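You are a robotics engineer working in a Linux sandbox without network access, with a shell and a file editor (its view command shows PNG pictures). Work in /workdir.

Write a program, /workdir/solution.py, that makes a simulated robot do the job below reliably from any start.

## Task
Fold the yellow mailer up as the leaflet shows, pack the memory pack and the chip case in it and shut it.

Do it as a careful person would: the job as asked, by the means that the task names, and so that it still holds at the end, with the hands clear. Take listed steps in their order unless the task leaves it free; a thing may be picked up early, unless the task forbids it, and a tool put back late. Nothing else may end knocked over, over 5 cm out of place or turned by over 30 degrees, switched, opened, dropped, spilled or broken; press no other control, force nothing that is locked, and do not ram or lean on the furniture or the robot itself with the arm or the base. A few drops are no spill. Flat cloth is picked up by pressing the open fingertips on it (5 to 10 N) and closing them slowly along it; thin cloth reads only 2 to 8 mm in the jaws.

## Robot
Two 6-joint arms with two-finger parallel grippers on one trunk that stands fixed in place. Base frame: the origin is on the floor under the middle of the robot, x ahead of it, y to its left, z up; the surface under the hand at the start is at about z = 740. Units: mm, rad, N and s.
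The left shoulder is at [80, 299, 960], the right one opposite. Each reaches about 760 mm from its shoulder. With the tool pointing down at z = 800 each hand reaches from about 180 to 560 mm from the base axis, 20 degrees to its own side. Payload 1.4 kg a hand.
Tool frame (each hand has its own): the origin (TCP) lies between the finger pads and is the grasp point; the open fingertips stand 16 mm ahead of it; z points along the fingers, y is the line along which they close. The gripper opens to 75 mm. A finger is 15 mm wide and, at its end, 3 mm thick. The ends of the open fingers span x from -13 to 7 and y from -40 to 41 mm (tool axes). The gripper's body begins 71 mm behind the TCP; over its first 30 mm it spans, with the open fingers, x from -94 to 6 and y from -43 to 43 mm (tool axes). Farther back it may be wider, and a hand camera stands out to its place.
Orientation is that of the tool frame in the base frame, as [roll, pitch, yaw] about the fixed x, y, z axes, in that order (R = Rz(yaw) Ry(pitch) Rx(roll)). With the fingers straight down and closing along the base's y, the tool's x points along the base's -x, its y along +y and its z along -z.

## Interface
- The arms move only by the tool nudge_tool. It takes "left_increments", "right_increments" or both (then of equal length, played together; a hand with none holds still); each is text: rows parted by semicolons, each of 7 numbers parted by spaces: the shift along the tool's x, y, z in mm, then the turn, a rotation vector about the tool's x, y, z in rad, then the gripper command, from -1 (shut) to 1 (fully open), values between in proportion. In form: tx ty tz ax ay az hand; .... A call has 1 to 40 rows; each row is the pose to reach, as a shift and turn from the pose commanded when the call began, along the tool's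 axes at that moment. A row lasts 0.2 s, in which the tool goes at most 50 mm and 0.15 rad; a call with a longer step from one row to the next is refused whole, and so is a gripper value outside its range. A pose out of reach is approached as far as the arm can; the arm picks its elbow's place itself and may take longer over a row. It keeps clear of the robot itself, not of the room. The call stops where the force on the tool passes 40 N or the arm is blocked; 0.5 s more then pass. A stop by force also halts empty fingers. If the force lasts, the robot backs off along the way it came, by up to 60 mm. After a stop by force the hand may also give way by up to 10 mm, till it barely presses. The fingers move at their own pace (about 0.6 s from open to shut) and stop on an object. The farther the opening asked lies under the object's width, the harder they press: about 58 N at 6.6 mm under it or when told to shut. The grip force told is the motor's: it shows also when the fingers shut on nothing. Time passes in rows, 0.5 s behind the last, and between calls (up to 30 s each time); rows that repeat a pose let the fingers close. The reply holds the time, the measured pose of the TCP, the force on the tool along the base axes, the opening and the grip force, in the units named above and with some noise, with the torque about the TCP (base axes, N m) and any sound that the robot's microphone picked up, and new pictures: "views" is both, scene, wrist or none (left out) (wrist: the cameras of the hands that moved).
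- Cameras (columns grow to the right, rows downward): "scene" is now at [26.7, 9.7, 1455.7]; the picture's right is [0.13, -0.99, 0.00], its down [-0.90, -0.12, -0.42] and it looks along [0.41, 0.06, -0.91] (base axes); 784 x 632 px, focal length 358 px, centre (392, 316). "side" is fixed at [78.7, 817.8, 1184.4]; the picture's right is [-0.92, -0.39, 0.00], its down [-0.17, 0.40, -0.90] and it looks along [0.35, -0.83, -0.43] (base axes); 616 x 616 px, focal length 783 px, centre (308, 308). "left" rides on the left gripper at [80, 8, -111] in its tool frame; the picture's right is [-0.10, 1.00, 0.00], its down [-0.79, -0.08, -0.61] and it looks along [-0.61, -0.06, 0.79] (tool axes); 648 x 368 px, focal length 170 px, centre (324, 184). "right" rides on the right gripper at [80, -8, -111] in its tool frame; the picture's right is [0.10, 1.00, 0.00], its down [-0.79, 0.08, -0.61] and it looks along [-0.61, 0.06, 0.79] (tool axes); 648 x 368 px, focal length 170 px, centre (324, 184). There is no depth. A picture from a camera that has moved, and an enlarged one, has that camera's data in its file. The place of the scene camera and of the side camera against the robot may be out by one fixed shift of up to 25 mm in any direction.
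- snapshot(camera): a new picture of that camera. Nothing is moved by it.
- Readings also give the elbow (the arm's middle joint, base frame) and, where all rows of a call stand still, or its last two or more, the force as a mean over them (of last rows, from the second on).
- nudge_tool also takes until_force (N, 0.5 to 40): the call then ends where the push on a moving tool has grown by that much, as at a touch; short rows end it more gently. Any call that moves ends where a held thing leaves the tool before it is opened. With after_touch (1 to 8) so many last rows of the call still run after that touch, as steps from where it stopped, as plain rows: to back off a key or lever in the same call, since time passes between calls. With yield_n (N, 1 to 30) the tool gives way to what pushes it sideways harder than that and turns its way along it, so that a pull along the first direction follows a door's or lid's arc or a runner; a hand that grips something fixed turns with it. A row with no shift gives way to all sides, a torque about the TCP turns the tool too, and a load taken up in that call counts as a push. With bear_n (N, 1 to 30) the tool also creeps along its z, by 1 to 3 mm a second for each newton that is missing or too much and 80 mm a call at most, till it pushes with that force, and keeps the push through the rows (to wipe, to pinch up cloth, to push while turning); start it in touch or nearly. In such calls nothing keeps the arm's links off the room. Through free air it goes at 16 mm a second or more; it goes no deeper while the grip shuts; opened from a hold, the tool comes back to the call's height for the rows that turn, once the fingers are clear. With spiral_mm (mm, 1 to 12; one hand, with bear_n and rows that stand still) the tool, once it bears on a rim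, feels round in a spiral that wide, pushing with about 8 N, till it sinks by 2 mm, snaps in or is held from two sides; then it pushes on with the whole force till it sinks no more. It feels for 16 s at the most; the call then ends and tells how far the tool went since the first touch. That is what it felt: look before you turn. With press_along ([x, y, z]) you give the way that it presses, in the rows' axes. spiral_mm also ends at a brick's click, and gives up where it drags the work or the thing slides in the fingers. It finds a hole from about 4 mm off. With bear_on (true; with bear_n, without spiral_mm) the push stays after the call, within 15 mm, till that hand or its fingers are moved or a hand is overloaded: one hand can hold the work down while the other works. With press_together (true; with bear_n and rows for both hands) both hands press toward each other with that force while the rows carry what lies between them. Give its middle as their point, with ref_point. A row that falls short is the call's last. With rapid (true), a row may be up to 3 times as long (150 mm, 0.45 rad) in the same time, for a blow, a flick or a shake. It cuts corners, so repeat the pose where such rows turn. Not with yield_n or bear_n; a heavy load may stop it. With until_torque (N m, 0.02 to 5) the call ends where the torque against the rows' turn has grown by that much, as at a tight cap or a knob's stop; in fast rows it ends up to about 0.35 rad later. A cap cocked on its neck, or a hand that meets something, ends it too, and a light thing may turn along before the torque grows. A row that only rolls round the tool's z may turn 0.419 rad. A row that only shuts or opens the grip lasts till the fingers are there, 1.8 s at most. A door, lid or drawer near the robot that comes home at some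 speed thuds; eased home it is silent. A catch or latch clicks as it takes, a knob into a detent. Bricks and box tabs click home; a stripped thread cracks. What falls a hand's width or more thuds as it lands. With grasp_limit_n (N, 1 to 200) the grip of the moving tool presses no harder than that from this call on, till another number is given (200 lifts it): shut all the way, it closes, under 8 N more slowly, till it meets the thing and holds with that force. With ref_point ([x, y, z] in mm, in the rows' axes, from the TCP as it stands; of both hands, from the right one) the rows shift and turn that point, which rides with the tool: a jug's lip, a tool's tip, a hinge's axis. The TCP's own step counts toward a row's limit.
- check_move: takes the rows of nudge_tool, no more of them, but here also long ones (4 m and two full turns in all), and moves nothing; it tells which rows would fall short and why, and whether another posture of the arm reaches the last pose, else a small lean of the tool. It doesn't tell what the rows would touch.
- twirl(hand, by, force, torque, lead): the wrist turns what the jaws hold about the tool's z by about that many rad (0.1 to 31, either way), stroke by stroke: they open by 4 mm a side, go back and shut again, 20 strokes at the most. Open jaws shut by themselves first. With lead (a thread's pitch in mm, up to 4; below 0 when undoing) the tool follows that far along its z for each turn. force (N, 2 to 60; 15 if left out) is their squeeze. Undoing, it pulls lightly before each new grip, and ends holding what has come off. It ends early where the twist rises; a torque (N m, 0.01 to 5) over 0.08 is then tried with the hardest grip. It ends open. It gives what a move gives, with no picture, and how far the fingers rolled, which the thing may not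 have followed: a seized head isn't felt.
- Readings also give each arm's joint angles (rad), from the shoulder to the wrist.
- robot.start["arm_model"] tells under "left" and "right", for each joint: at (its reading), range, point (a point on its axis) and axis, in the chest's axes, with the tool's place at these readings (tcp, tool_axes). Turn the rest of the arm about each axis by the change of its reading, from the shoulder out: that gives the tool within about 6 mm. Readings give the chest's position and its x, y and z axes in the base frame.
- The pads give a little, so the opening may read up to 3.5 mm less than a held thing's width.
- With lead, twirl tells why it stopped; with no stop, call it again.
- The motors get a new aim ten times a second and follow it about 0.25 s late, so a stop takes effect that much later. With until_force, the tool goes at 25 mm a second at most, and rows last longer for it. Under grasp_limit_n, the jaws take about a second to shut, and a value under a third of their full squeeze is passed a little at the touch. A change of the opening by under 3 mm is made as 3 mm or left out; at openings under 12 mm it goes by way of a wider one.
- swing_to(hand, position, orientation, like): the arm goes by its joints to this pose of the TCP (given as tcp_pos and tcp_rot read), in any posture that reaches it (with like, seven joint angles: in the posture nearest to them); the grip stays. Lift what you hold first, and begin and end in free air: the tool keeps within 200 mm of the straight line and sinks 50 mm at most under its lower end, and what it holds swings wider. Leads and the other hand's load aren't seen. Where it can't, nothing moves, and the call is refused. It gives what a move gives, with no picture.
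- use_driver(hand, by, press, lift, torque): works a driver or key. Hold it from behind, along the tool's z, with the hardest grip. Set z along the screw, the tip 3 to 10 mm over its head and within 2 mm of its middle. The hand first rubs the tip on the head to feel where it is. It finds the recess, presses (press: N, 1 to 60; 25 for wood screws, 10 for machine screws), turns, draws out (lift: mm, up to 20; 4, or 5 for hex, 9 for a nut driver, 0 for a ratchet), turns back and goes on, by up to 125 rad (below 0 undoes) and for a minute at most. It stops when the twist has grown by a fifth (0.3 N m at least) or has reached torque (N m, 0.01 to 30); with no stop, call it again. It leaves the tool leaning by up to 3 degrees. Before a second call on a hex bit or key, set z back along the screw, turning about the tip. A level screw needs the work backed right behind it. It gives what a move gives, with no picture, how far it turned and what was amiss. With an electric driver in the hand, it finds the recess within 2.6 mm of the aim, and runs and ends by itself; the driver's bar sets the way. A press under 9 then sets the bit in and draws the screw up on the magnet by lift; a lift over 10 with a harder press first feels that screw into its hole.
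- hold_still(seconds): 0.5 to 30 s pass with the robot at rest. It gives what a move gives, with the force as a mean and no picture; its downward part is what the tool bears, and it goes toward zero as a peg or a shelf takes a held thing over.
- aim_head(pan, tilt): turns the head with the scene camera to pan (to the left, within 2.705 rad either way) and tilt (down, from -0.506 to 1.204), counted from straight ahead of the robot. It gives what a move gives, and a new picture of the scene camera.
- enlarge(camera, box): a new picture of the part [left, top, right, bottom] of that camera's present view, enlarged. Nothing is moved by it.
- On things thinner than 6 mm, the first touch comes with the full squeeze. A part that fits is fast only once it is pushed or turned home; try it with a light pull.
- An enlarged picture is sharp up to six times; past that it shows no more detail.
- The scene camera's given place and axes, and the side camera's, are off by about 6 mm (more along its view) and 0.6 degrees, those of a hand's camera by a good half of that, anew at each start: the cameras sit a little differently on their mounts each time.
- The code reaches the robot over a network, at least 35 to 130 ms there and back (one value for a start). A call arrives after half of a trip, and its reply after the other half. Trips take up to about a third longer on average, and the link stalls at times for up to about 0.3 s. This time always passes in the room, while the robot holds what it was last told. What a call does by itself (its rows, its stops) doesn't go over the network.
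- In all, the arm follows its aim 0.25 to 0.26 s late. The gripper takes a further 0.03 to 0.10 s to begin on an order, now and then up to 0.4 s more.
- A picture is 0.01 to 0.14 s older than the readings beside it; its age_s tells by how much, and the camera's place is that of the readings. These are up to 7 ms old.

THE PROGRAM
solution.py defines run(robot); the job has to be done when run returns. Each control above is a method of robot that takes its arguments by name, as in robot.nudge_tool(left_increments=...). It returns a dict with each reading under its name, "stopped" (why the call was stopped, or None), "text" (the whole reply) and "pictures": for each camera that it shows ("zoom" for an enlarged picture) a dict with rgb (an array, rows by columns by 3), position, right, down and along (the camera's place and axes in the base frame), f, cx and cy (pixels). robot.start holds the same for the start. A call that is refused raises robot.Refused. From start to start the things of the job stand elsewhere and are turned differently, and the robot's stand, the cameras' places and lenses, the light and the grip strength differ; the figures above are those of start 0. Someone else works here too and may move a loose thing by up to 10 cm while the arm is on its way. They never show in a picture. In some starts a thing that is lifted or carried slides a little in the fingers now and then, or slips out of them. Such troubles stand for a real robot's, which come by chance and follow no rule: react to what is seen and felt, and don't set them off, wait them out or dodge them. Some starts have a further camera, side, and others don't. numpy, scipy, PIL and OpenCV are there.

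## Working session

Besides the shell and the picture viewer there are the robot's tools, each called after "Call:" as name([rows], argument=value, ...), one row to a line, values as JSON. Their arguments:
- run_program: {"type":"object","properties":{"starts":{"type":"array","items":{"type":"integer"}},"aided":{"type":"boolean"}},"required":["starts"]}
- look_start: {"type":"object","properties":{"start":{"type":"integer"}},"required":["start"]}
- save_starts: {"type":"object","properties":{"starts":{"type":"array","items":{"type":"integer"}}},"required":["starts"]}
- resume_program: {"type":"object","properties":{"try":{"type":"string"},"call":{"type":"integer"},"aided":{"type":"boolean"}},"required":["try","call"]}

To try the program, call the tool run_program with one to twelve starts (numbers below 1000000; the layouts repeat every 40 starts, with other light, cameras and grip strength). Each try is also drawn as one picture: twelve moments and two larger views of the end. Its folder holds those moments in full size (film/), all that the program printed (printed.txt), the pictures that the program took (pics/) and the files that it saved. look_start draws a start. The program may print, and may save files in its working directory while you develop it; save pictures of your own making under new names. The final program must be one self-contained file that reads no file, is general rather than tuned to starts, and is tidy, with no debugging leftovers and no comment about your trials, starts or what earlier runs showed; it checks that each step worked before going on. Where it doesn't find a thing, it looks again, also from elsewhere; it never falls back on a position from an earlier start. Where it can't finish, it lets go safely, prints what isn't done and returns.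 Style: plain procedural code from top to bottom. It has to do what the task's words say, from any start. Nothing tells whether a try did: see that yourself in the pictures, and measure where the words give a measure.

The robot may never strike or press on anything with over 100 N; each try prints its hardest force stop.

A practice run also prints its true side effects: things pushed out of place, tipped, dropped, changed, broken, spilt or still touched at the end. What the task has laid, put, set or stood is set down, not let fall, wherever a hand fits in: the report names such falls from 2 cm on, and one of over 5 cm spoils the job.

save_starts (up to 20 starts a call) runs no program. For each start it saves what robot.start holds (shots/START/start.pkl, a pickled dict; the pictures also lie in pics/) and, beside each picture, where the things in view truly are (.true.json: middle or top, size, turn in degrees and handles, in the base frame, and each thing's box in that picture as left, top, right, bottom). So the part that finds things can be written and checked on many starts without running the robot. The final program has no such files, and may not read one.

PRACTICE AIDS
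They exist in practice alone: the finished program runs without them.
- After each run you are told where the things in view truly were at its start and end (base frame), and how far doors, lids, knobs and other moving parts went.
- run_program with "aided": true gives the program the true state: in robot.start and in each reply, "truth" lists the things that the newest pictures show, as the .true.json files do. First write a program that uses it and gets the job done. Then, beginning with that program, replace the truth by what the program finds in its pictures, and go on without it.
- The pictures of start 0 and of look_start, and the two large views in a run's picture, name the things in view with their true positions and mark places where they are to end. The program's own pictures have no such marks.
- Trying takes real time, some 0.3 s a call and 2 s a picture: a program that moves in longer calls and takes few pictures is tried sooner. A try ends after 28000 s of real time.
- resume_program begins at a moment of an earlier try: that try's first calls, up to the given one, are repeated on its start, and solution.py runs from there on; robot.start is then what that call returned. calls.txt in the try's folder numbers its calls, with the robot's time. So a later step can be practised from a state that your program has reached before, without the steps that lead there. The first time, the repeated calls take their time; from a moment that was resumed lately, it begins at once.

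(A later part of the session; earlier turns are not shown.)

```bash
cd /workdir; wc -l src/*; cat src/a_base.py src/b_model.py
```

```text
  338 src/a_base.py
  136 src/b_model.py
  103 src/c_vision.py
  207 src/d_look.py
   89 src/e_cal.py
  553 src/f_steps.py
  116 src/g_run.py
 1542 total
"""Fold the yellow mailer, pack the memory pack and the chip case in it and shut it."""

import re
from collections import namedtuple

import cv2
import numpy as np
from scipy.ndimage import map_coordinates
from scipy.optimize import least_squares
from scipy.spatial.transform import Rotation

HANDS = ("left", "right")
OTHER = dict(left="right", right="left")
SIDE = dict(left=-1, right=1)
TABLE_Z = 740.0
CARD = 2.8
# Per item: its size, the mix of log colours by which it stands out and the least contrast that this has to give;
# the hand that takes it, that hand's lean and its place along the item; its place, turn and tilt in the mailer.
ITEMS = {
    "memory pack": dict(size=(120, 36, 16), tint=(1, -1.5, 0.5), contrast=0.035,
                        hand="left", lean=15, along=5, place=(0, 7, 1.4), turn=180, tilt=16),
    "chip case": dict(size=(72, 48, 17), tint=(-1, 0, 0), contrast=0.2,
                      hand="right", lean=30, along=10, place=(0, 6, 17.4), turn=-90, tilt=0)}

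arms = {}    # per hand: kinematics, calibration and the state of its command
world = {}   # the robot, the scene camera and what is known of the mailer


class Trouble(Exception):
    """A step did not go as planned."""


# ---------------------------------------------------------------- geometry

def unit(v):
    return np.asarray(v, float) / np.linalg.norm(v)


def pose(position, rotation=np.eye(3)):
    T = np.eye(4)
    T[:3, :3] = rotation
    T[:3, 3] = position
    return T


def spin(rotation_vector):
    return cv2.Rodrigues(np.asarray(rotation_vector, float))[0]


def rotvec(rotation):
    return Rotation.from_matrix(rotation).as_rotvec()


def twist(x):
    return pose(x[:3], spin(x[3:6]))


def about(point, axis, angle):
    R = spin(np.asarray(axis, float) * angle)
    return pose(point - R @ point, R)


def flat_pose(x, y, yaw, height=CARD / 2):
    return twist([x, y, TABLE_Z + height, 0, 0, np.radians(yaw)])


def yaw_of(T):
    return np.degrees(np.arctan2(T[1, 0], T[0, 0]))


def inverse(T):
    return pose(-T[:3, :3].T @ T[:3, 3], T[:3, :3].T)


def carry(T, points):
    return np.asarray(points, float) @ T[:3, :3].T + T[:3, 3]


def difference(A, B):
    """The shift and turn that lead from B to A."""
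    return np.r_[A[:3, 3] - B[:3, 3], rotvec(A[:3, :3] @ B[:3, :3].T)]


def close(A, B, distance, degrees):
    d = difference(A, B)
    return np.linalg.norm(d[:3]) < distance and np.linalg.norm(d[3:]) < np.radians(degrees)


def blend(A, B, t):
    d = difference(B, A) * t
    return pose(A[:3, 3] + d[:3], spin(d[3:]) @ A[:3, :3])


# ---------------------------------------------------------------- arms
# A hand's pose is that of the end of its fingertips, with the tool's axes.
# A stance is such a pose, the push to give there (force and moment) and the opening of the jaws.

Stance = namedtuple("Stance", "pose push jaws")

JOINTS = [0, 1, 3, 4, 5, 6]
TIP = pose([0.5, 0, 16])
USUAL_POSTURE = np.array([0.3, 0.6, 1.5, 0.8, 1.57, 0.0])
NO_PUSH = np.zeros(6)
OPEN = 75.0
# A joint moves only while its command leads it by its friction, and gives under load like a spring.
FRICTION = np.array([7.0, 16.5, 16.0, 15.0, 14.5, 14.0]) / 1000
FRICTION_AT_REACH = np.array([0.0, 15.0, 0.0, 0.0, 0.0, 0.0]) / 1000
SAG = np.array([0.0, -3.2, -3.2, -0.6, -1.0, 0.5]) / 1000
STIFFNESS = np.array([80.0, 80.0, 80.0, 10.0, 10.0, 10.0]) * 1000
MOST_TRIM = np.array([0.04, 0.04, 0.04, 0.12, 0.12, 0.05])


def joint_chain(arm, q):
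    """The TCP's pose at these joint angles, and its Jacobian."""
    T = np.eye(4)
    axes, points = [], []
    for axis, point, angle in zip(arm["axes"], arm["points"], q - arm["at"]):
        axes.append(T[:3, :3] @ axis)
        points.append(carry(T, point))
        T = T @ about(point, axis, angle)
    T = T @ arm["tcp"]
    return T, np.vstack([np.cross(axes, T[:3, 3] - points).T, np.transpose(axes)])


def solve_chain(arm, T, q):
    """Joint angles near q that put the TCP at T, or None."""
    weight = np.array([1, 1, 1, 300, 300, 300])
    for _ in range(60):
        now, jacobian = joint_chain(arm, q)
        error = difference(T, now) * weight
        if np.abs(error).max() < 0.02:
            return q
        jacobian = jacobian * weight[:, None]
        step = np.linalg.solve(jacobian.T @ jacobian + 4 * np.eye(6), jacobian.T @ error)
        q = q + step * min(1, 0.3 / np.abs(step).max())
    return None


def tip_at(arm, q):
    """Where the fingertips truly are at these joint readings."""
    return arm["base"] @ joint_chain(arm, q + arm["offsets"])[0] @ TIP


def joints_for(arm, T, q=USUAL_POSTURE):
    """The joint readings near q at which the fingertips truly are at T, or None out of reach."""
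    q = solve_chain(arm, inverse(arm["base"]) @ T @ inverse(TIP), q + arm["offsets"])
    if q is None:
        return None
    q = q - arm["offsets"]
    if np.any(q < arm["range"][:, 0] + 0.04) or np.any(q > arm["range"][:, 1] - 0.04) or q[2] < 0.3:
        return None
    return q


def tip(hand):
    return tip_at(arms[hand], arms[hand]["q"])


def aim(hand):
    """The stance that the hand was last sent to, without its push."""
    return Stance(tip_at(arms[hand], arms[hand]["goal"]), NO_PUSH, arms[hand]["jaws"])


def take_readings(reply):
    for hand, arm in arms.items():
        read = pose(reply[hand + "_tcp_pos"], Rotation.from_euler("xyz", reply[hand + "_tcp_rot"]).as_matrix())
        rough = np.array(reply[hand + "_joint angles"])[JOINTS]
        q = solve_chain(arm, read, rough)
        arm.update(q=rough if q is None else q, gap=reply[hand + "_finger_gap"])
    world["clicks"] += len(re.findall(r"heard:.*click", reply["text"]))
    return reply


def relax(*hands):
    """Take the place where a hand has got to as its goal."""
    for hand in hands:
        arms[hand].update(goal=arms[hand]["q"], slack=np.zeros(6), trim=np.zeros(6))


def set_up_arms(robot):
    start = robot.start
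    world.update(robot=robot, clicks=0, packed={})
    chest = pose(start["chest position"], Rotation.from_matrix(np.transpose(start["chest axes"])).as_matrix())
    for hand, side in SIDE.items():
        model = start["arm_model"][hand]
        camera_axes = [[0.098 * side, -0.787, -0.609], [0.995, 0.077 * side, 0.06 * side], [0, -0.612, 0.791]]
        bracket = inverse(TIP) @ pose([80.4, -7.8 * side, -111], Rotation.from_matrix(camera_axes).as_matrix())
        arms[hand] = dict(
            axes=np.array([chest[:3, :3] @ unit(model["axis"][j]) for j in JOINTS]),
            points=carry(chest, model["point"])[JOINTS],
            at=np.array(model["at"])[JOINTS],
            range=np.array(model["range"])[JOINTS],
            tcp=chest @ pose(model["tcp"], Rotation.from_matrix(np.transpose(model["tool_axes"])).as_matrix()),
            bracket=bracket, mount=bracket, base=np.eye(4), offsets=np.zeros(6), sightings=[], touches=[],
            push=NO_PUSH, jaws=OPEN)
    take_readings(start)
    relax(*HANDS)
    for arm in arms.values():
        arm["command"] = np.r_[arm["q"], 1]


def commanded_step(hand, start, end):
    return inverse(joint_chain(arms[hand], start[:6])[0]) @ joint_chain(arms[hand], end[:6])[0]


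def in_short_steps(rows):
    """These rows (per hand, six joint angles and the gripper command), with more put in where steps are long."""
    last, short = {hand: arms[hand]["command"] for hand in rows[0]}, []
    for row in rows:
        steps = [commanded_step(hand, last[hand], row[hand]) for hand in row]
        size = max(max(np.linalg.norm(T[:3, 3]) / 46, np.linalg.norm(rotvec(T[:3, :3])) / 0.14) for T in steps)
        parts = int(size) + 1
        for k in range(1, parts + 1):
            short.append({hand: last[hand] + (row[hand] - last[hand]) * k / parts for hand in row})
        last = row
    return short


def send(rows, options):
    """Send rows to the robot in as few calls as it takes."""
    while rows:
        rows = in_short_steps(rows)
        texts, taken = {hand: [] for hand in rows[0]}, 0
        for row in rows[:40]:
            moves = {hand: commanded_step(hand, arms[hand]["command"], row[hand]) for hand in row}
            if any(np.linalg.norm(rotvec(T[:3, :3])) > 2.4 for T in moves.values()):
                break
            for hand, T in moves.items():
                texts[hand].append(" ".join("%.5f" % x for x in (*T[:3, 3], *rotvec(T[:3, :3]), row[hand][6])))
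            taken += 1
        increments = {hand + "_increments": ";".join(text) for hand, text in texts.items()}
        reply = take_readings(world["robot"].nudge_tool(**increments, **options))
        if not reply["stopped"] and "out of reach" not in reply["text"]:
            for hand, command in rows[taken - 1].items():
                arms[hand]["command"] = command
            rows = rows[taken:]
            continue
        # A stop sets the command of both arms back to where they are.
        standing = {hand: arm["command"] for hand, arm in arms.items()}
        let_go = re.search(r"row (\d+).*held thing left", reply["text"])
        done = min(int(let_go[1]) if let_go else 0, len(rows) - 1)
        for hand, arm in arms.items():
            arm["command"] = np.r_[arm["q"], rows[done].get(hand, standing[hand])[6]]
        if not let_go:
            relax(*HANDS)
            for arm in arms.values():
                arm["push"] = NO_PUSH
            raise Trouble("the arms were stopped (%s)" % (reply["stopped"] or "out of reach"))
        rows = [{**standing, **row} for row in rows[done:]]


def play(paths, repeats=1, **options):
    """Run joint paths (per hand, one entry a row), leading each joint by its friction and by the push wanted."""
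    rows = [{} for _ in range(max(len(path) for path in paths.values()) + repeats)]
    for hand, path in paths.items():
        arm = arms[hand]
        for row, (q, push, jaws) in zip(rows, path + [path[-1]] * len(rows)):
            arm.update(slack=np.clip(arm["slack"] + (q - arm["goal"]) / 0.002, -1, 1), goal=q, push=push, jaws=jaws)
            T, jacobian = joint_chain(arm, q + arm["offsets"])
            torque = jacobian.T @ np.r_[push[:3], push[3:] + np.cross(T[:3, :3] @ TIP[:3, 3], push[:3])]
            friction = (FRICTION + FRICTION_AT_REACH * np.sin(q[1])) * arm["slack"]
            row[hand] = np.r_[q + SAG + arm["trim"] + friction + torque / STIFFNESS, 2 * jaws / OPEN - 1]
    send(rows, options)


def reachable_joints(hand, T, q=USUAL_POSTURE):
    q = joints_for(arms[hand], T, q)
    if q is None:
        raise Trouble("the %s hand cannot reach %s" % (hand, np.round(T[:3, 3])))
    return q


def straight(hand, way, speed):
    """The joint path that takes a hand straight through these stances at this speed (mm/s)."""
    q, path = arms[hand]["goal"], []
    last = aim(hand)._replace(push=arms[hand]["push"])
    for step in way:
        d, more_push = difference(step.pose, last.pose), step.push - last.push
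        length = max(np.linalg.norm(d[:3]), 150 * np.linalg.norm(d[3:]), 2 * np.linalg.norm(more_push[:3]))
        count = int(length / (0.2 * speed)) + 1
        for t in np.arange(1, count + 1) / count:
            q = reachable_joints(hand, blend(last.pose, step.pose, t), q)
            path.append((q, last.push + more_push * t, last.jaws + (step.jaws - last.jaws) * t))
        last = step
    return path


def move(ways, speed=120):
    """Move one hand or both, each through its list of stances."""
    play({hand: straight(hand, way, speed) for hand, way in ways.items()})


def go(hand, way, speed=120):
    move({hand: way}, speed)


def swing(stances):
    """Move one hand or both to a stance by the joints; for free air only."""
    paths = {}
    for hand, target in stances.items():
        start, end = arms[hand]["goal"], reachable_joints(hand, target.pose)
        count = int(np.max(np.abs(end - start) / [0.09, 0.09, 0.11, 0.13, 0.13, 0.13])) + 2
        paths[hand] = [(q, NO_PUSH, target.jaws) for q in np.linspace(start, end, count + 1)[1:]]
    play(paths)


def follow(ways, speed=60):
    """Go through stances one by one, making up for what the load holds a hand back."""
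    for steps in zip(*ways.values()):
        move({hand: [step] for hand, step in zip(ways, steps)}, speed)
        for hand in ways:
            arm = arms[hand]
            arm["trim"] = np.clip(arm["trim"] + 0.7 * (arm["goal"] - arm["q"]), -MOST_TRIM, MOST_TRIM)


def drop_trim(hand):
    arms[hand]["trim"] = np.zeros(6)


def settle(hand):
    """Bring a hand that is in free air exactly to where it was sent."""
    arm = arms[hand]
    for _ in range(4):
        if close(aim(hand).pose, tip(hand), 0.8, 5):
            return
        error = arm["goal"] - arm["q"]
        back = (error * arm["slack"] < 0.001) & (np.abs(error) > 0.0015)
        arm["trim"] = np.where(back, 0.5 * error, arm["trim"] + error)
        arm["slack"] = np.where(back, 0.85 * np.sign(error), arm["slack"])
        play({hand: [(arm["goal"], NO_PUSH, arm["jaws"])]})


def grip(hand, jaws, force=200):
    play({hand: [(arms[hand]["goal"], arms[hand]["push"], jaws)]}, repeats=3, grasp_limit_n=force)


def wait(seconds):
    take_readings(world["robot"].hold_still(seconds=seconds))


# ---------------------------------------------------------------- the mailer
# Mailer frame: origin in the middle of the floor, u to the right, v toward the lid, z up.

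def both_halves(half):
    return half + [(-u, v) for u, v in half[::-1]]


def mailer_panels():
    """Each panel's parent, a point of its crease, the way it leads off from there and its flat outline."""
    panels = {
        "floor": (None, None, None, both_halves([(90.8, -51.5), (90.8, 51.5)])),
        "front": ("floor", (0, -51.5), (0, -1), both_halves([(0, -101), (7, -103.5), (10, -110.3), (87.5, -110.3), (87.5, -51.5)])),
        "back": ("floor", (0, 51.5), (0, 1), both_halves([(87.5, 51.5), (87.5, 110.6)])),
        "lid": ("back", (0, 110.6), (0, 1), both_halves([(79.2, 110.6), (79.2, 210.4)])),
        "tuck": ("lid", (0, 210.4), (0, 1), both_halves([(74.7, 210.4), (74.7, 240.6), (72.6, 250.2), (63.9, 259.3), (53.7, 262.2)]))}
    ear = [(87.5, 54.5), (130.3, 54.5), (134.4, 58.6), (134.4, 92.3), (109.5, 106.6), (87.5, 108.3)]
    flaps = {
        "front ear": ("front", 87.5, [(u, -v) for u, v in ear[::-1]]),
        "back ear": ("back", 87.5, ear),
        "wing": ("lid", 79.2, [(79.2, 112.8), (87.9, 114.1), (97.1, 118.1), (107.5, 126.2), (118, 138), (129, 154.5),
                               (129, 185.4), (79.2, 202.9)]),
        "outer": ("floor", 90.8, [(90.8, -52.9), (149.8, -52.9), (149.8, 52.9), (90.8, 52.9)]),
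        "top": ("outer", 149.8, [(149.8, -49), (156.5, -49), (156.5, 49), (149.8, 49)]),
        "inner": ("top", 156.5, [(156.5, -49), (212.9, -45.8), (212.9, -10), (216.5, -9), (216.5, 9), (212.9, 10),
                                 (212.9, 45.8), (156.5, 49)])}
    for hand, side in zip(HANDS, (-1, 1)):
        for name, (parent, u, outline) in flaps.items():
            panels[hand + " " + name] = (parent if parent in panels else hand + " " + parent, (side * u, 0), (side, 0),
                                         [(side * u, v) for u, v in outline[::side]])
    return panels


PANELS = mailer_panels()


def panel_poses(folds):
    """What carries each panel from the flat blank to its place at these folds (degrees), in the mailer frame."""
    poses = {}
    for name, (parent, point, way, _) in PANELS.items():
        poses[name] = np.eye(4) if parent is None else poses[parent] @ about(
            np.array([*point, 0.0]), [way[1], -way[0], 0], np.radians(folds[name]))
    return poses


def free_edges():
    """Points along the free edges of the flat blank, and the way that each edge runs with the card on its left."""
    runs = [
        [(10, -110.3), (87.5, -110.3)],
        [(87.5, -108.3), (109.5, -106.6), (134.4, -92.3), (134.4, -58.6), (130.3, -54.5)],
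        [(134, -52.9), (149.8, -52.9)], [(149.8, -49), (212.9, -45.8), (212.9, -10.5)],
        [(212.9, 10.5), (212.9, 45.8), (149.8, 49)], [(149.8, 52.9), (134, 52.9)],
        [(130.3, 54.5), (134.4, 58.6), (134.4, 92.3), (109.5, 106.6), (87.5, 108.3)],
        [(80, 112.8), (87.9, 114.1), (97.1, 118.1), (107.5, 126.2), (118, 138), (129, 154.5), (129, 185.4), (80, 202.9)],
        [(74.7, 210.4), (74.7, 240.6), (72.6, 250.2), (63.9, 259.3), (53.7, 262.2), (0, 262.2)],
        [(81.6, -10.8), (81.6, 10.8), (86.2, 10.8), (86.2, -10.8), (81.6, -10.8)]]
    points, tangents = [], []
    for corners in runs:
        for a, b in zip(np.array(corners), np.array(corners[1:])):
            count = max(1, int(np.linalg.norm(b - a) / 4))
            for side in (1, -1):
                for t in (np.arange(count) + 0.5) / count:
                    points.append([*((a + t * (b - a)) * [side, 1]), CARD / 2])
                    tangents.append([*(unit(b - a) * [1, side]), 0])
    return np.array(points), np.array(tangents)


BLANK_POINTS, BLANK_TANGENTS = free_edges()


# ---------------------------------------------------------------- stances
# Stances are written in the mailer frame as for the right hand, and mirrored for the left.

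U, V, UP = np.eye(3)
FRONT_CREASE, BACK_CREASE, SIDE_CREASE = -51.5 * V, 51.5 * V, 90.8 * U
WORK = flat_pose(380, 0, -90)       # where the mailer is folded
ASKEW = flat_pose(386, 0, -47.5)    # where both hands have room for the first fold


def ray(way, angle):
    """The level direction way, raised by this angle (degrees)."""
    return way * np.cos(np.radians(angle)) + UP * np.sin(np.radians(angle))


def bearing(angle):
    return U * np.cos(np.radians(angle)) + V * np.sin(np.radians(angle))


def leaning(lean, toward, camera):
    """The axes of a hand that leans from upright toward one bearing, with its camera toward another."""
    z = -ray(bearing(toward), 90 - lean)
    y = unit(np.cross(z, bearing(camera)))
    return np.c_[np.cross(y, z), y, z]


def stance(hand, point, axes, push=(0, 0, 0), jaws=0, finger=0, lever=(0, 0, 0), frame=None):
    """With finger 1 or -1 that finger is on the point, not the middle; the push acts lever away from there."""
    frame = world["box"] if frame is None else frame
    pad = finger * jaws / 2 * axes[:, 1]
    T, force, moment = pose(point - pad, axes), np.array(push, float), np.cross(pad + lever, push)
    if hand == "left":
        T = np.diag([-1, 1, 1, 1]) @ T @ np.diag([1, -1, 1, 1])
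        force, moment = force * [-1, 1, 1], moment * [1, -1, -1]
    return Stance(frame @ T, np.r_[frame[:3, :3] @ force, frame[:3, :3] @ moment], jaws)


def moved(hand, start, *shifts):
    """Stances without push that lie by these shifts off another."""
    shifts = [world["box"][:3, :3] @ (np.array(shift, float) * [SIDE[hand], 1, 1]) for shift in shifts]
    return [Stance(pose(shift) @ start.pose, NO_PUSH, start.jaws) for shift in shifts]


def drawn_back(start, distance):
    """The stance without push that lies this far back along the fingers."""
    return Stance(start.pose @ pose([0, 0, -distance]), NO_PUSH, start.jaws)


def rest(*hands):
    """Swing hands out to the sides, clear of the scene camera's view."""
    swing({hand: stance(hand, [385, -150, 190], leaning(0, 0, -90), frame=WORK) for hand in hands})


def approach(hand, target, *shifts):
    """Come from rest toward a stance, by way of places that lie by these shifts off it."""
    first, *others = moved(hand, target, *shifts)
    swing({hand: first})
    if others:
        go(hand, others)


def leave(hand, *shifts):
    """Stop pushing and go back to rest, by way of places that lie by these shifts off the present one."""
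    drop_trim(hand)
    go(hand, moved(hand, aim(hand), (0, 0, 0), *shifts))
    rest(hand)
```

```bash
cd /workdir; cat src/f_steps.py
```

```text
# ---------------------------------------------------------------- moving the mailer

FAR_LIMIT = 625    # the leaflet stands behind this
FLAP_SPOTS = [(u, 0, 1.4) for u in (-185, -150, 150, 185)]
BLANK_SPOTS = FLAP_SPOTS + [(u, v, 1.4) for u, v in both_halves(
    [(55, -80), (120, 0), (50, 0), (55, 81), (50, 135), (50, 185), (35, 235)])]


def ease(hand, T):
    """How far (rad) the arm stays from its limits at this pose; below zero where it cannot get there."""
    arm = arms[hand]
    q = joints_for(arm, T)
    if q is None or (T @ arm["mount"])[0, 3] < 200:    # nearer, the camera would meet the robot's base plate
        return -1
    return min(*(q - arm["range"][:, 0]), *(arm["range"][:, 1] - q), q[2] - 0.3)


def drag_pose(hand, point):
    """A hand with shut fingers on this point, leaning the more toward its shoulder the farther out that is."""
    way = np.array([80, -300 * SIDE[hand], point[2]]) - point
    lean = np.interp(np.linalg.norm(way), [310, 400, 520], [0, 10, 28])
    toward = np.degrees(np.arctan2(way[1], way[0])) + 25 * SIDE[hand]
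    return pose(point, leaning(lean, toward, -SIDE[hand] * np.interp(point[0], [250, 380], [100, 170])))


def drag_spots(goal, spots):
    """The spots for the left and the right hand from which the blank is best dragged to this goal, or None."""
    tracks = np.array([carry(blend(world["box"], goal, t), spots) for t in (0, 0.5, 1)])
    usable = {hand: [i for i in range(len(spots)) if tracks[:, i, 0].min() > world["near limit"]
                     and all(ease(hand, drag_pose(hand, point)) > 0.35 for point in tracks[::2, i])] for hand in HANDS}
    pairs = []
    for i in usable["left"]:
        for j in usable["right"]:
            xs, apart = tracks[:, [i, j], 0], tracks[:, i, 1] - tracks[:, j, 1]
            room = np.min(apart - np.interp(xs, [250, 380], [150, 88]).sum(1))
            if room > 0:
                pairs.append((min(room, 80) - 0.4 * np.abs(xs - 400).max(), i, j))
    return dict(zip(HANDS, (spots[i] for i in max(pairs)[1:]))) if pairs else None


def drag(target, spots):
    """Press the blank with a finger of each hand and slide it toward a pose, as far as one stroke goes."""
    start = world["box"]
    for share in (1, 0.7, 0.5, 0.35, 0.2):
        goal = blend(start, target, share)
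        if share < 1:
            goal[0, 3] -= max(0, carry(goal, BLANK_POINTS)[:, 0].max() - FAR_LIMIT)
        chosen = drag_spots(goal, spots) if close(start, goal, 170, 46) else None
        if chosen:
            break
    else:
        raise Trouble("the mailer lies out of reach")
    ways, press = {}, np.r_[-12 * UP, 0, 0, 0]
    for hand, spot in chosen.items():
        track = [carry(blend(start, goal, t), spot) for t in (0, 0.1, 0.55, 1)]
        ways[hand] = [Stance(drag_pose(hand, track[0]), press, 0)]
        for a, b in zip(track, track[1:]):
            ways[hand].append(Stance(drag_pose(hand, b), press + np.r_[7 * (b - a) / (np.linalg.norm(b - a) + 0.1), 0, 0, 0], 0))
    swing({hand: moved(hand, ways[hand][0], (0, 0, 70))[0] for hand in HANDS})
    move({hand: moved(hand, ways[hand][0], (0, 0, 14)) for hand in HANDS})
    move({hand: moved(hand, ways[hand][0], (0, 0, 0)) + ways[hand][:1] for hand in HANDS}, 30)
    move({hand: ways[hand][1:] for hand in HANDS}, 50)
    follow({hand: ways[hand][-1:] * 2 for hand in HANDS})
    relax(*HANDS)
    move({hand: moved(hand, aim(hand), (0, 0, 0), (0, 0, 70)) for hand in HANDS})
    rest(*HANDS)


def front_pinch(hand, jaws, force=0):
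    angle = world["folds"]["front"]
    axes = spin(np.radians(90 - angle) * U) @ leaning(50, 0, 0)
    return stance(hand, 44 * U + FRONT_CREASE + 45 * ray(-V, angle), axes, -force * UP, jaws)


def hold_front(hand):
    """Take the mailer by its front wall, slide it to where it is folded and hold it down there."""
    approach(hand, drawn_back(front_pinch(hand, 36), 42), (115, 0, 40), (0, 0, 0))
    settle(hand)
    go(hand, [front_pinch(hand, 36)], 60)
    grip(hand, 0)
    if arms[hand]["gap"] < 0.5:
        raise Trouble("the front wall was missed")
    world["box"] = WORK
    follow({hand: [front_pinch(hand, 0, 0.5)]})
    drop_trim(hand)


def let_go_front(hand):
    go(hand, [aim(hand)], 60)
    grip(hand, 26)
    go(hand, [drawn_back(aim(hand), 42)])
    leave(hand, (115, 0, 40))


def bring_back():
    """Put the mailer back where it is folded."""
    hand = max(HANDS, key=lambda hand: ease(hand, front_pinch(hand, 0).pose))
    hold_front(hand)
    let_go_front(hand)


# ---------------------------------------------------------------- front and back wall

def pin(hand, point, axes, force, *shifts):
    """Hold the card down on the table with shut fingers."""
    down = stance(hand, point, axes, -force * UP)
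    approach(hand, down, *shifts, (0, 0, 9))
    go(hand, moved(hand, down, (0, 0, 0)) + [down], 30)


def pin_flap(hand):
    pin(hand, [140, -12, 1.4], leaning(28, 0, -90), 18, (20, 0, 70))


def lift_floor():
    """With the back wall pinned, tip the floor up by a finger pad pressed against the front edge."""
    def pinning(*push):
        return stance("left", [-6, 94, 1.4], leaning(28, 45, -36), push)

    def pad(point, push):
        return stance("right", point + 24 * U - 1.4 * UP, leaning(5, -90, 0), push, jaws=60, finger=1)

    def edge(angle, inward, upward):
        push = -inward * (ray(-V, angle + min(4, angle / 3.75)) + 0.04 * U) + upward * ray(-V, angle + 90)
        return pad(BACK_CREASE + 161.8 * ray(-V, angle), push)

    down = dict(left=pinning(0, 0, -16), right=pad(-117 * V, -3 * UP))
    swing({hand: moved(hand, down[hand], (0, 0, 60))[0] for hand in HANDS})
    move({hand: moved(hand, down[hand], (0, 0, 9)) for hand in HANDS})
    move({hand: moved(hand, down[hand], (0, 0, 0)) + [down[hand]] for hand in HANDS}, 30)
    move(dict(left=[pinning(0, -4, -16)], right=[edge(0, 10, -3)]), 30)
    go("right", [edge(0, 10, 0), edge(5, 10, 0.8), edge(10, 10, 1.6), edge(15, 10, 2.2), edge(25, 10, 2.2),
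                 edge(35, 9, 2), edge(45, 8, 1.8)], 70)
    back = [edge(35, 5, 1), edge(25, 2, 0), edge(22, 0, 0)]
    move(dict(left=[down["left"]], right=back + moved("right", back[-1], (0, -15, 0))), 70)


def start_walls():
    """Break the creases of the front and the back wall, and set the mailer down square to the robot."""
    def pinch(floor, wall, along=38, push=(0, 0, 0), lever=(0, 0, 0), jaws=0):
        point = 45 * U + BACK_CREASE + 103 * ray(-V, floor) + along * ray(-V, wall)
        return stance("right", point, leaning(90 - wall, -90, 0), push, jaws, lever=lever)

    lift_floor()
    go("right", moved("right", pinch(16, 38, jaws=OPEN), (0, -25, 35), (0, -25, -5), (0, 0, 0)))
    grip("right", 0)
    if arms["right"]["gap"] < 0.5:
        raise Trouble("the front wall was missed")
    go("right", [pinch(floor, wall, push=2.1 * ray(-V, floor + 90))
                 for floor, wall in ((30, 40), (45, 46), (60, 54), (76, 68), (88, 80))], 60)
    wait(2)
    go("right", [pinch(76, 72, push=2.1 * ray(-V, 166)), pinch(62, 64, push=2.1 * ray(-V, 152)), pinch(52, 60)], 60)
    go("left", moved("left", aim("left"), (0, 0, 0), (15, 0, 25), (110, 10, 110)))
    go("right", [pinch(floor, wall, push=-2.9 * UP, lever=-103 * ray(-V, floor) - 38 * ray(-V, wall))
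                 for floor, wall in ((40, 62), (28, 66), (16, 74), (8, 80), (1, 90))], 60)
    rest("left")
    start, way = world["box"], []
    for share in (0.25, 0.5, 0.75, 1):
        world["box"] = blend(start, WORK, share)
        way.append(pinch(1, 90))
    go("right", way + [pinch(0, 90, push=-UP), pinch(0, 75), pinch(0, 58, push=-UP)], 80)
    grip("right", 40)
    go("right", [pinch(0, 58, along=80, jaws=40)])
    leave("right", (120, 0, 30))


def overfold_back(hand):
    """Lift the lid by the tuck flap's edge and push the back wall far past upright, so that it springs back to it."""
    def behind(angle, u, along, off, lean=45, toward=12, force=0):
        point = u * U + BACK_CREASE + along * ray(V, angle) + off * ray(V, angle - 90)
        return stance(hand, point, leaning(lean, toward, -90), force * ray(V, angle + 90))

    now = max(42, world["folds"]["back"] + 2)
    approach(hand, behind(now, 150, 172, 32, 62, -15), (30, -70, 30), (0, 0, 0))
    go(hand, [behind(now, 58, 172, 32, 62, -15)], 80)
    push = [(55, 58, 172, 20, 62, -15, 1), (70, 56, 168, 15, 60, -10, 1.1), (85, 52, 152, 9, 54, 3, 1.2),
            (100, 44, 125, 7, 48, 10, 1.5), (115, 40, 76, 6, 42, 12, 2.2), (128, 34, 43, 5, 32, 12, 3.6)]
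    go(hand, [behind(*step) for step in push if step[0] > now], 60)
    go(hand, [behind(138, 30, 44, 4.5, 24, force=6), behind(150, 30, 45, 4.5, 22, force=16)], 40)
    wait(5)
    go(hand, [behind(138, 30, 48, 5, 24, force=3), behind(125, 36, 60, 7, 35), behind(112, 40, 85, 8), behind(100, 40, 105, 8),
              behind(84, 50, 112, 10, toward=0), behind(84, 160, 112, 10, toward=-5)], 60)
    leave(hand, (50, -100, 20))


def front_wall_stance(hand, angle, u, force=0):
    point = u * U + FRONT_CREASE + np.interp(angle, [120, 150], [48, 52]) * ray(-V, angle) + 4.5 * ray(-V, angle - 90)
    return stance(hand, point, leaning(20, -10, 0), force * ray(-V, angle + 90))


def overfold_front(hand):
    """Push the front wall far past upright, so that it springs back to upright."""
    now = world["folds"]["front"]
    approach(hand, front_wall_stance(hand, now - 16, 22), (130, 0, 90), (0, 0, 60), (0, 0, 0))
    push = [(55, 0), (75, 1), (90, 2), (105, 3), (120, 3.5), (135, 4), (150, 16)]
    go(hand, [front_wall_stance(hand, angle, 22, force) for angle, force in push if angle > now], 60)
    wait(4)
    go(hand, [front_wall_stance(hand, angle, 22, force) for angle, force in ((135, 2), (120, 0), (100, 0), (80, 0), (68, 0))], 60)
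    leave(hand, (0, 0, 50), (150, 0, 70))


def raise_walls():
    pin_flap("left")
    if world["folds"]["back"] < 74:
        overfold_back("right")
    if world["folds"]["front"] < 74:
        overfold_front("right")
    leave("left", (20, 0, 70))


def square_walls(hand):
    """Push the front and the back wall fully upright, where the friction of their creases keeps them."""
    def behind(angle, force=0):
        point = 76 * U + BACK_CREASE + 32 * ray(V, angle) + 6 * ray(V, angle - 90)
        return stance(hand, point, leaning(58, 8, -90), force * ray(V, angle + 90))

    pin_flap(OTHER[hand])
    approach(hand, behind(48), (100, -50, 60), (55, 0, 10), (0, 0, 0))
    go(hand, [behind(60), behind(75, 0.7), behind(90, 1.2), behind(95, 1.5), behind(95, 1.5)], 60)
    go(hand, [behind(75)] + moved(hand, behind(70), (60, 0, 10), (70, -90, 70)))
    go(hand, moved(hand, front_wall_stance(hand, 48, 55), (0, 0, 45), (0, 0, 0)))
    go(hand, [front_wall_stance(hand, angle, 55, force)
              for angle, force in ((60, 0), (75, 0.4), (90, 0.9), (95, 1.2), (95, 1.2), (70, 0))], 60)
    leave(hand, (0, 0, 45), (130, 20, 60))
    leave(OTHER[hand], (20, 0, 70))


# ---------------------------------------------------------------- ears

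def ear_stance(hand, wall, angle, height, axes, force, off):
    """A finger behind an ear of the front or back wall that is folded by this angle."""
    way, rise = dict(front=-V, back=V)[wall], min(80, world["folds"][wall])
    c, s = np.cos(np.radians(angle)), np.sin(np.radians(angle))
    along, normal = c * U + s * ray(way, rise + 90), c * ray(way, rise + 90) - s * U
    point = 87.5 * U + 51.5 * way + height * ray(way, rise) + 34 * along - off * normal
    return stance(hand, point, axes, force * normal)


def fold_front_ear(hand):
    def ear(angle, force=0, off=6):
        toward = np.interp(angle, [0, 60, 120], [-28, -12, 0])
        return ear_stance(hand, "front", angle, 18, leaning(46, toward, toward / 2), force, off)

    before = ear(-7, off=18)
    approach(hand, before, (30, 0, 70), (0, 0, 15))
    go(hand, moved(hand, before, (0, 0, 5)) + [ear(angle, 1.1) for angle in (*range(0, 151, 15), 160)], 60)
    wait(3)
    go(hand, [ear(angle) for angle in (140, 120, 100, 82)], 80)
    leave(hand, (50, 0, 20), (90, 0, 70))


def fold_back_ear(hand):
    """The first stroke comes from behind the ear, the second from the front of the wall."""
    def first(angle, force=0, off=6):
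        return ear_stance(hand, "back", angle, 22, leaning(55, np.interp(angle, [30, 100], [0, -20]), -95), force, off)

    def second(angle, force=0, off=6):
        axes = leaning(np.interp(angle, [110, 160], [46, 38]), np.interp(angle, [110, 160], [-32, -50]), -18)
        return ear_stance(hand, "back", angle, 22, axes, force, off)

    approach(hand, first(-15, off=26), (70, -60, 60), (45, 0, 10), (0, 0, 0))
    go(hand, [first(angle, 1.1) for angle in range(0, 106, 15)], 60)
    go(hand, [first(80), first(50)] + moved(hand, first(50), (45, -10, 10))
       + moved(hand, second(40, off=12), (45, -10, 10), (0, 0, 0)))
    go(hand, [second(angle, 1) for angle in (*range(60, 151, 15), 160)], 60)
    wait(3)
    go(hand, [second(angle) for angle in (140, 120, 100, 82)], 80)
    leave(hand, (50, 0, 20), (90, -20, 70))


def fold_ears(hand):
    pin_flap(OTHER[hand])
    if world["folds"][hand + " front ear"] < 78:
        fold_front_ear(hand)
    if world["folds"][hand + " back ear"] < 78:
        fold_back_ear(hand)
    leave(OTHER[hand], (20, 0, 70))


# ---------------------------------------------------------------- side walls

def lift_flaps():
    """Squeeze the ends of the two side flaps toward each other and take them up, so that they stay off the table."""
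    def edge(hand, angle, inward, upward):
        push = -inward * ray(U, angle + min(4, angle / 3.75)) + upward * ray(U, angle + 90)
        point = SIDE_CREASE + 125 * ray(U, angle) - 1.4 * UP
        return stance(hand, point, leaning(8 + angle / 5, 0, -90), push, jaws=50, finger=-1)

    down = {hand: stance(hand, [225, 0, -1.4], leaning(8, 0, -90), -3 * UP, jaws=50, finger=-1) for hand in HANDS}
    swing({hand: moved(hand, down[hand], (0, 0, 60))[0] for hand in HANDS})
    move({hand: moved(hand, down[hand], (0, 0, 10)) for hand in HANDS})
    move({hand: moved(hand, down[hand], (0, 0, 0)) + [down[hand], edge(hand, 0, 6, -3)] for hand in HANDS}, 30)
    steps = [(0, 6, 0), (5, 6, 0.4), (10, 6, 0.8), (15, 6, 1.2), (25, 5.5, 1.5), (38, 4.5, 1.5)]
    move({hand: [edge(hand, *step) for step in steps] for hand in HANDS}, 70)
    move({hand: [edge(hand, 28, 3, 0.5), edge(hand, 18, 1, 0)]
          + moved(hand, edge(hand, 15, 0, 0), (0, 0, 0), (20, 0, 0), (30, 0, 50)) for hand in HANDS}, 70)
    rest(*HANDS)


def roll_wall(hand):
    """Raise a side flap, roll its inner wall over the ears and stroke it down till its tab is in the slot."""
    def under(angle, force=0):
        point = SIDE_CREASE + 108 * ray(U, angle) + 5 * ray(U, angle - 90) - 12 * V
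        axes = leaning(np.interp(angle, [10, 90], [52, 38]), np.interp(angle, [10, 90], [-5, -36]), -100)
        return stance(hand, point, axes, force * ray(U, angle + 90))

    def over(angle, along, force, jaws, down=0):
        off = np.interp(angle, [90, 130, 240], [8, 5, 4])
        point = np.array([87.5, -14, 59]) + along * ray(U, angle) + off * ray(U, angle - 90)
        axes = leaning(np.interp(angle, [90, 170], [38, 32]), np.interp(angle, [90, 135, 180], [-40, -70, -88]),
                       np.interp(angle, [90, 200], [-100, -90]))
        return stance(hand, point, axes, force * ray(U, angle + 90) - down * UP, jaws, finger=1)

    def outside(angle, tilt, jaws, force=0, down=0):
        point = SIDE_CREASE + 44 * ray(U, angle) + 3 * ray(U, angle - 90) - 14 * V
        axes = leaning(np.interp(tilt, [0, 20, 45], [32, 35, 48]), np.interp(tilt, [0, 20, 45], [-88, -58, -25]), -92)
        return stance(hand, point, axes, force * ray(U, angle + 90) - down * UP, jaws, finger=-1)

    def astride(height, jaws, down=0):
        return stance(hand, [87.4, -5, height], leaning(31, -90, -90), -down * UP, jaws)

    folds = world["folds"]
    pin(OTHER[hand], [36, -13, 1.4], leaning(29, -44, -53), 13, (170, -30, 130), (30, -15, 110), (10, -5, 60))
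    if folds[hand + " top"] + folds[hand + " inner"] < 65:
        approach(hand, under(6), (55, 0, 50), (35, 0, 6))
        go(hand, [under(8)] + [under(angle, 1.5) for angle in (20, 35, 50, 65, 80)], 60)
        follow({hand: [over(100, 42, 1.5, 0), over(120, 42, 2.6, 14), over(140, 40, 3.2, 32), over(160, 37, 4, 52),
                       over(180, 33, 4.5, 56), over(200, 31, 4.5, 52, 1), over(220, 32, 4, 44, 2)]})
    else:
        # A wall that has sprung open is set upright by one finger, and its inner wall brought down by the other.
        approach(hand, outside(50, 45, OPEN), (90, 0, 50), (30, 0, 5))
        go(hand, [outside(50, 45, OPEN), outside(70, 45, OPEN, 1.5), outside(90, 45, OPEN, 2.5)], 60)
        follow({hand: [outside(90, 32, 58, 2.5), outside(90, 20, 46, 1.5, 2), outside(90, 10, 42, 0, 3.5),
                       over(220, 32, 4, 44, 2)]})
    drop_trim(hand)
    clicks = world["clicks"]
    for squeeze in (3, 2, 3):
        go(hand, [astride(20, arms[hand]["jaws"] - 4)], 50)
        grip(hand, 10.5)
        grip(hand, 0, force=squeeze)
        go(hand, [astride(17, 0, 6), astride(10, 0, 12), astride(9, 0)], 20)
        if world["clicks"] > clicks:
            break
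        grip(hand, 20)
    grip(hand, 35)
    leave(hand, (0, -10, 75), (120, -10, 90))
    leave(OTHER[hand], (5, 0, 30), (15, -10, 80), (200, -30, 130))


def press_wall(hand):
    """Press a rolled side wall down by its top till it clicks."""
    def top(force):
        return stance(hand, [84.5, -10, 61], leaning(0, 0, -8), -force * UP)

    approach(hand, top(0), (90, 0, 50), (0, 0, 25), (0, 0, 8))
    settle(hand)
    go(hand, [top(0), top(22), top(22)], 30)
    leave(hand, (0, 0, 20), (120, 0, 60))


# ---------------------------------------------------------------- packing

def grasp_on(item, lean):
    """The pose of the fingertips in the frame of an item that they hold."""
    return pose([item["along"], 0, 3 + 0.08 * abs(lean)], leaning(lean, 0, 0))


def raised(T, height, jaws):
    return Stance(pose(height * UP) @ T, NO_PUSH, jaws)


def best_grasp(item, where, leans):
    """The item's frame and the grasp on it that suit the arm best; None if there are none."""
    options = [(where @ twist([0, 0, 0, 0, 0, flip]), grasp_on(item, lean), abs(lean))
               for flip in (0, np.pi) for lean in leans]
    scores = [min(0.5, *(ease(item["hand"], pose(height * UP) @ frame @ grasp) for height in (0, 85))) - lean / 1000
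              for frame, grasp, lean in options]
    return options[np.argmax(scores)][:2] if max(scores) > 0.1 else None


def pick_up(name, where, leans):
    """Take an item by its sides and lift it a little; gives the grasp."""
    item = ITEMS[name]
    hand = item["hand"]
    for _ in range(4):
        choice = best_grasp(item, where, leans)
        if choice is None:
            raise Trouble("the %s lies out of reach" % name)
        frame, grasp = choice
        swing({hand: raised(frame @ grasp, 70, OPEN)})
        go(hand, [raised(frame @ grasp, 35, OPEN)])
        where = see_item_from(hand, name, 60)
        if where is not None and np.linalg.norm(where[:3, 3] - frame[:3, 3]) < 15:
            break
        leave(hand, (0, 0, 35))
        where = find_item(name)
    else:
        raise Trouble("the %s does not lie still" % name)
    T = nearest_turn(where, frame) @ grasp
    go(hand, [raised(T, 20, OPEN)])
    settle(hand)
    go(hand, [raised(T, 0, OPEN)], 40)
    grip(hand, 0, force=30)
    go(hand, [raised(T, 18, 0)], 60)
    check_hold(name)
    return grasp


def nearest_turn(where, like):
    """Of an item's two frames, the one that is turned most like another."""
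    return where if where[:3, 0] @ like[:3, 0] > 0 else where @ twist([0, 0, 0, 0, 0, np.pi])


def check_hold(name):
    item = ITEMS[name]
    if abs(arms[item["hand"]]["gap"] - item["size"][1] + 1.5) > 5:
        raise Trouble("the %s is not in the hand" % name)


def set_down(name, T):
    hand = ITEMS[name]["hand"]
    settle(hand)
    go(hand, [raised(T, 0, 0), Stance(T, np.r_[-1.5 * UP, 0, 0, 0], 0)], 20)
    go(hand, [raised(T, 0, 0)])
    grip(hand, ITEMS[name]["size"][1] + 8)


def in_the_way(name, where):
    """Whether an item lies where the blank will pass or the hands will work."""
    length, width, _ = ITEMS[name]["size"]
    corners = carry(where, [(x * length / 2, y * width / 2, 0) for x in (-1, 0, 1) for y in (-1, 1)])
    swept = np.vstack([carry(blend(world["box"], ASKEW, t), BLANK_POINTS) for t in np.linspace(0, 1, 6)])
    nearest = np.linalg.norm(corners[:, None, :2] - swept[:, :2], axis=2).min()
    return np.abs(corners[:, 1]).min() < 265 or (world["folds"]["back"] < 20 and nearest < 12)


def park(name, where):
    """Put an item where it is out of the way and easy to take."""
    hand = ITEMS[name]["hand"]
    for y in (370, 410, 450, 480):
        spot = flat_pose(410, -y * SIDE[hand], 180, height=0)
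        if not in_the_way(name, spot):
            break
    grasp = pick_up(name, where, (0, 15, -15, 30, -30))
    go(hand, [raised(spot @ grasp, 18, 0), raised(spot @ grasp, 7, 0)])
    check_hold(name)
    set_down(name, spot @ grasp)
    leave(hand, (0, 0, 70))


def pack(name):
    """Put an item in its place in the mailer; the hand leans forward to clear the lid."""
    item = ITEMS[name]
    hand = item["hand"]
    where = find_item(name)
    if best_grasp(item, where, [item["lean"]]) is None:
        park(name, where)
        where = find_item(name)
    grasp = pick_up(name, where, [item["lean"]])
    tilt = np.radians(item["tilt"])
    place = pose(item["place"] + item["size"][1] / 2 * np.sin(tilt) * UP,
                 spin(tilt * U) @ spin(np.radians(item["turn"]) * UP))
    end = Stance(world["box"] @ place @ grasp, NO_PUSH, 0)
    rim = 66 - item["place"][2]
    go(hand, moved(hand, aim(hand), (0, 0, 30)))
    swing({hand: moved(hand, end, (190, -20, rim))[0]})
    go(hand, moved(hand, end, (0, -20, rim)))
    check_hold(name)
    settle(hand)
    go(hand, moved(hand, end, (0, -16, rim - 28), (0, -3, 7)), 80)
    set_down(name, end.pose)
    leave(hand, (0, -3, 12), (0, -16, 45), (0, -20, 70), (220, -40, 100))


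# ---------------------------------------------------------------- wings, tuck flap and lid

LID_CREASE = np.array([0, 51.5, 59.1])


def fold_wing(hand):
    """Pinch a wing of the lid and turn it forward, then push it on far inward with the outer finger."""
    def wing(angle, jaws=0, finger=0, force=0):
        turn = min(angle, 88)
        inward = bearing(-angle - 90)
        point = LID_CREASE + [79.2, 0, 61] + 38 * bearing(-angle) - abs(finger) * (1.4 + (angle - turn) / 17) * inward
        return stance(hand, point, leaning(40, -turn, -turn), force * inward, jaws, finger)

    now = max(0, world["folds"][hand + " wing"])
    hold_front(OTHER[hand])
    go(OTHER[hand], [front_pinch(OTHER[hand], 0, 7)], 40)
    approach(hand, drawn_back(wing(now, 44), 40), (90, -30, 10), (0, 0, 0))
    go(hand, [wing(now, 44)], 60)
    grip(hand, 0)
    if arms[hand]["gap"] < 0.5:
        raise Trouble("the wing was missed")
    go(hand, [wing(angle) for angle in range(13, 89, 15) if angle > now], 80)
    wait(1)
    go(hand, [wing(88, 24, -1, 1.5)], 20)
    go(hand, [wing(angle, 24, -1, force) for angle, force in ((102, 1.8), (120, 2.2), (137, 2.7), (152, 3.2))], 40)
    wait(4)
    go(hand, [wing(angle, 24, -1) for angle in (135, 115, 95, 80)] + [drawn_back(wing(80, 24, -1), 45)], 80)
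    leave(hand, (100, 0, 0))
    let_go_front(OTHER[hand])


def fold_tuck(hand):
    """Pinch the tuck flap and bend it forward."""
    def pinch(lid, angle, along=33, force=0, jaws=0):
        point = LID_CREASE + 99.8 * ray(-V, 90 - lid) + along * ray(-V, 90 - angle) + 25 * U
        return stance(hand, point, spin(np.radians(angle) * U) @ leaning(22, 0, 0), force * (0.1 * V - 0.9 * UP), jaws)

    lid = world["folds"]["back"] + world["folds"]["lid"] - 90
    now = max(0, lid + world["folds"]["tuck"])
    approach(hand, pinch(lid, now, jaws=60), (170, -20, 0), (110, 0, 0), (0, 0, 0))
    settle(hand)
    grip(hand, 0)
    if arms[hand]["gap"] < 0.5:
        raise Trouble("the tuck flap was missed")
    go(hand, [pinch(8, angle, force=5) for angle in (max(now, 10), 25, 45, 65, 80) if angle >= now], 60)
    wait(3)
    go(hand, [pinch(8, 66, force=3), pinch(8, 50)], 60)
    grip(hand, 40)
    go(hand, [pinch(8, 50, 75, jaws=40)])
    leave(hand, (130, -10, 0))


def shut_lid(hand):
    """With open jaws astride the tuck crease, bend the flap in, bring the lid down and press it home."""
    def astride(lid, tuck, along, forward, down, jaws=None, tilt=0):
        ridge = LID_CREASE + 99.8 * ray(-V, 90 - lid) + 1.4 / np.cos(np.radians(tuck / 2)) * ray(-V, 180 - lid - tuck / 2)
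        slope, bend = np.radians([lid - tilt, lid - tilt + tuck])
        jaws = jaws or along * np.cos(bend) * (np.tan(bend) - np.tan(slope))
        point = ridge + along * ray(-V, 90 - lid - tuck) + 15 * U + jaws / 2 * ray(V, tilt) + 1.5 * ray(-V, 90 - tilt)
        return stance(hand, point, spin(np.radians(tilt) * U) @ leaning(22, 0, 0), forward * V - down * UP, jaws)

    def on_lid(lid, force, tilt=0):
        point = LID_CREASE + 70 * ray(-V, 90 - lid) + 1.4 * ray(V, lid) + 15 * U - 21 * ray(V, tilt) + 1.5 * ray(-V, 90 - tilt)
        return stance(hand, point, spin(np.radians(tilt) * U) @ leaning(22, 0, 0), -force * ray(V, lid), 42)

    approach(hand, astride(5, 42, 33, 0, 0, 38), (130, -10, 10), (30, -10, 25), (0, 0, 10))
    follow({hand: [astride(6, 50, 33, 0.3, 1, 38), astride(9, 65, 33, 1, 3, 38), astride(12, 85, 33, 2, 4.5, 38),
                   astride(14, 102, 33, 2.3, 5, 38), astride(16, 117, 33, 1.5, 4.5), astride(16, 117, 33, 1.5, 4.5)]})
    wait(4)
    drop_trim(hand)
    follow({hand: [astride(lid, 116, 29, 0, down, tilt=lid - 30)
                   for lid, down in ((31, 5), (40, 4.5), (49, 4), (57, 4), (64, 4), (69, 4))]})
    go(hand, [on_lid(69, 2.5, 25), on_lid(70, 2.5, 10), on_lid(80, 4)], 50)
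    drop_trim(hand)
    go(hand, [on_lid(90, 8)], 40)
    wait(6)
    leave(hand, (20, 0, 50), (150, 0, 80))
```

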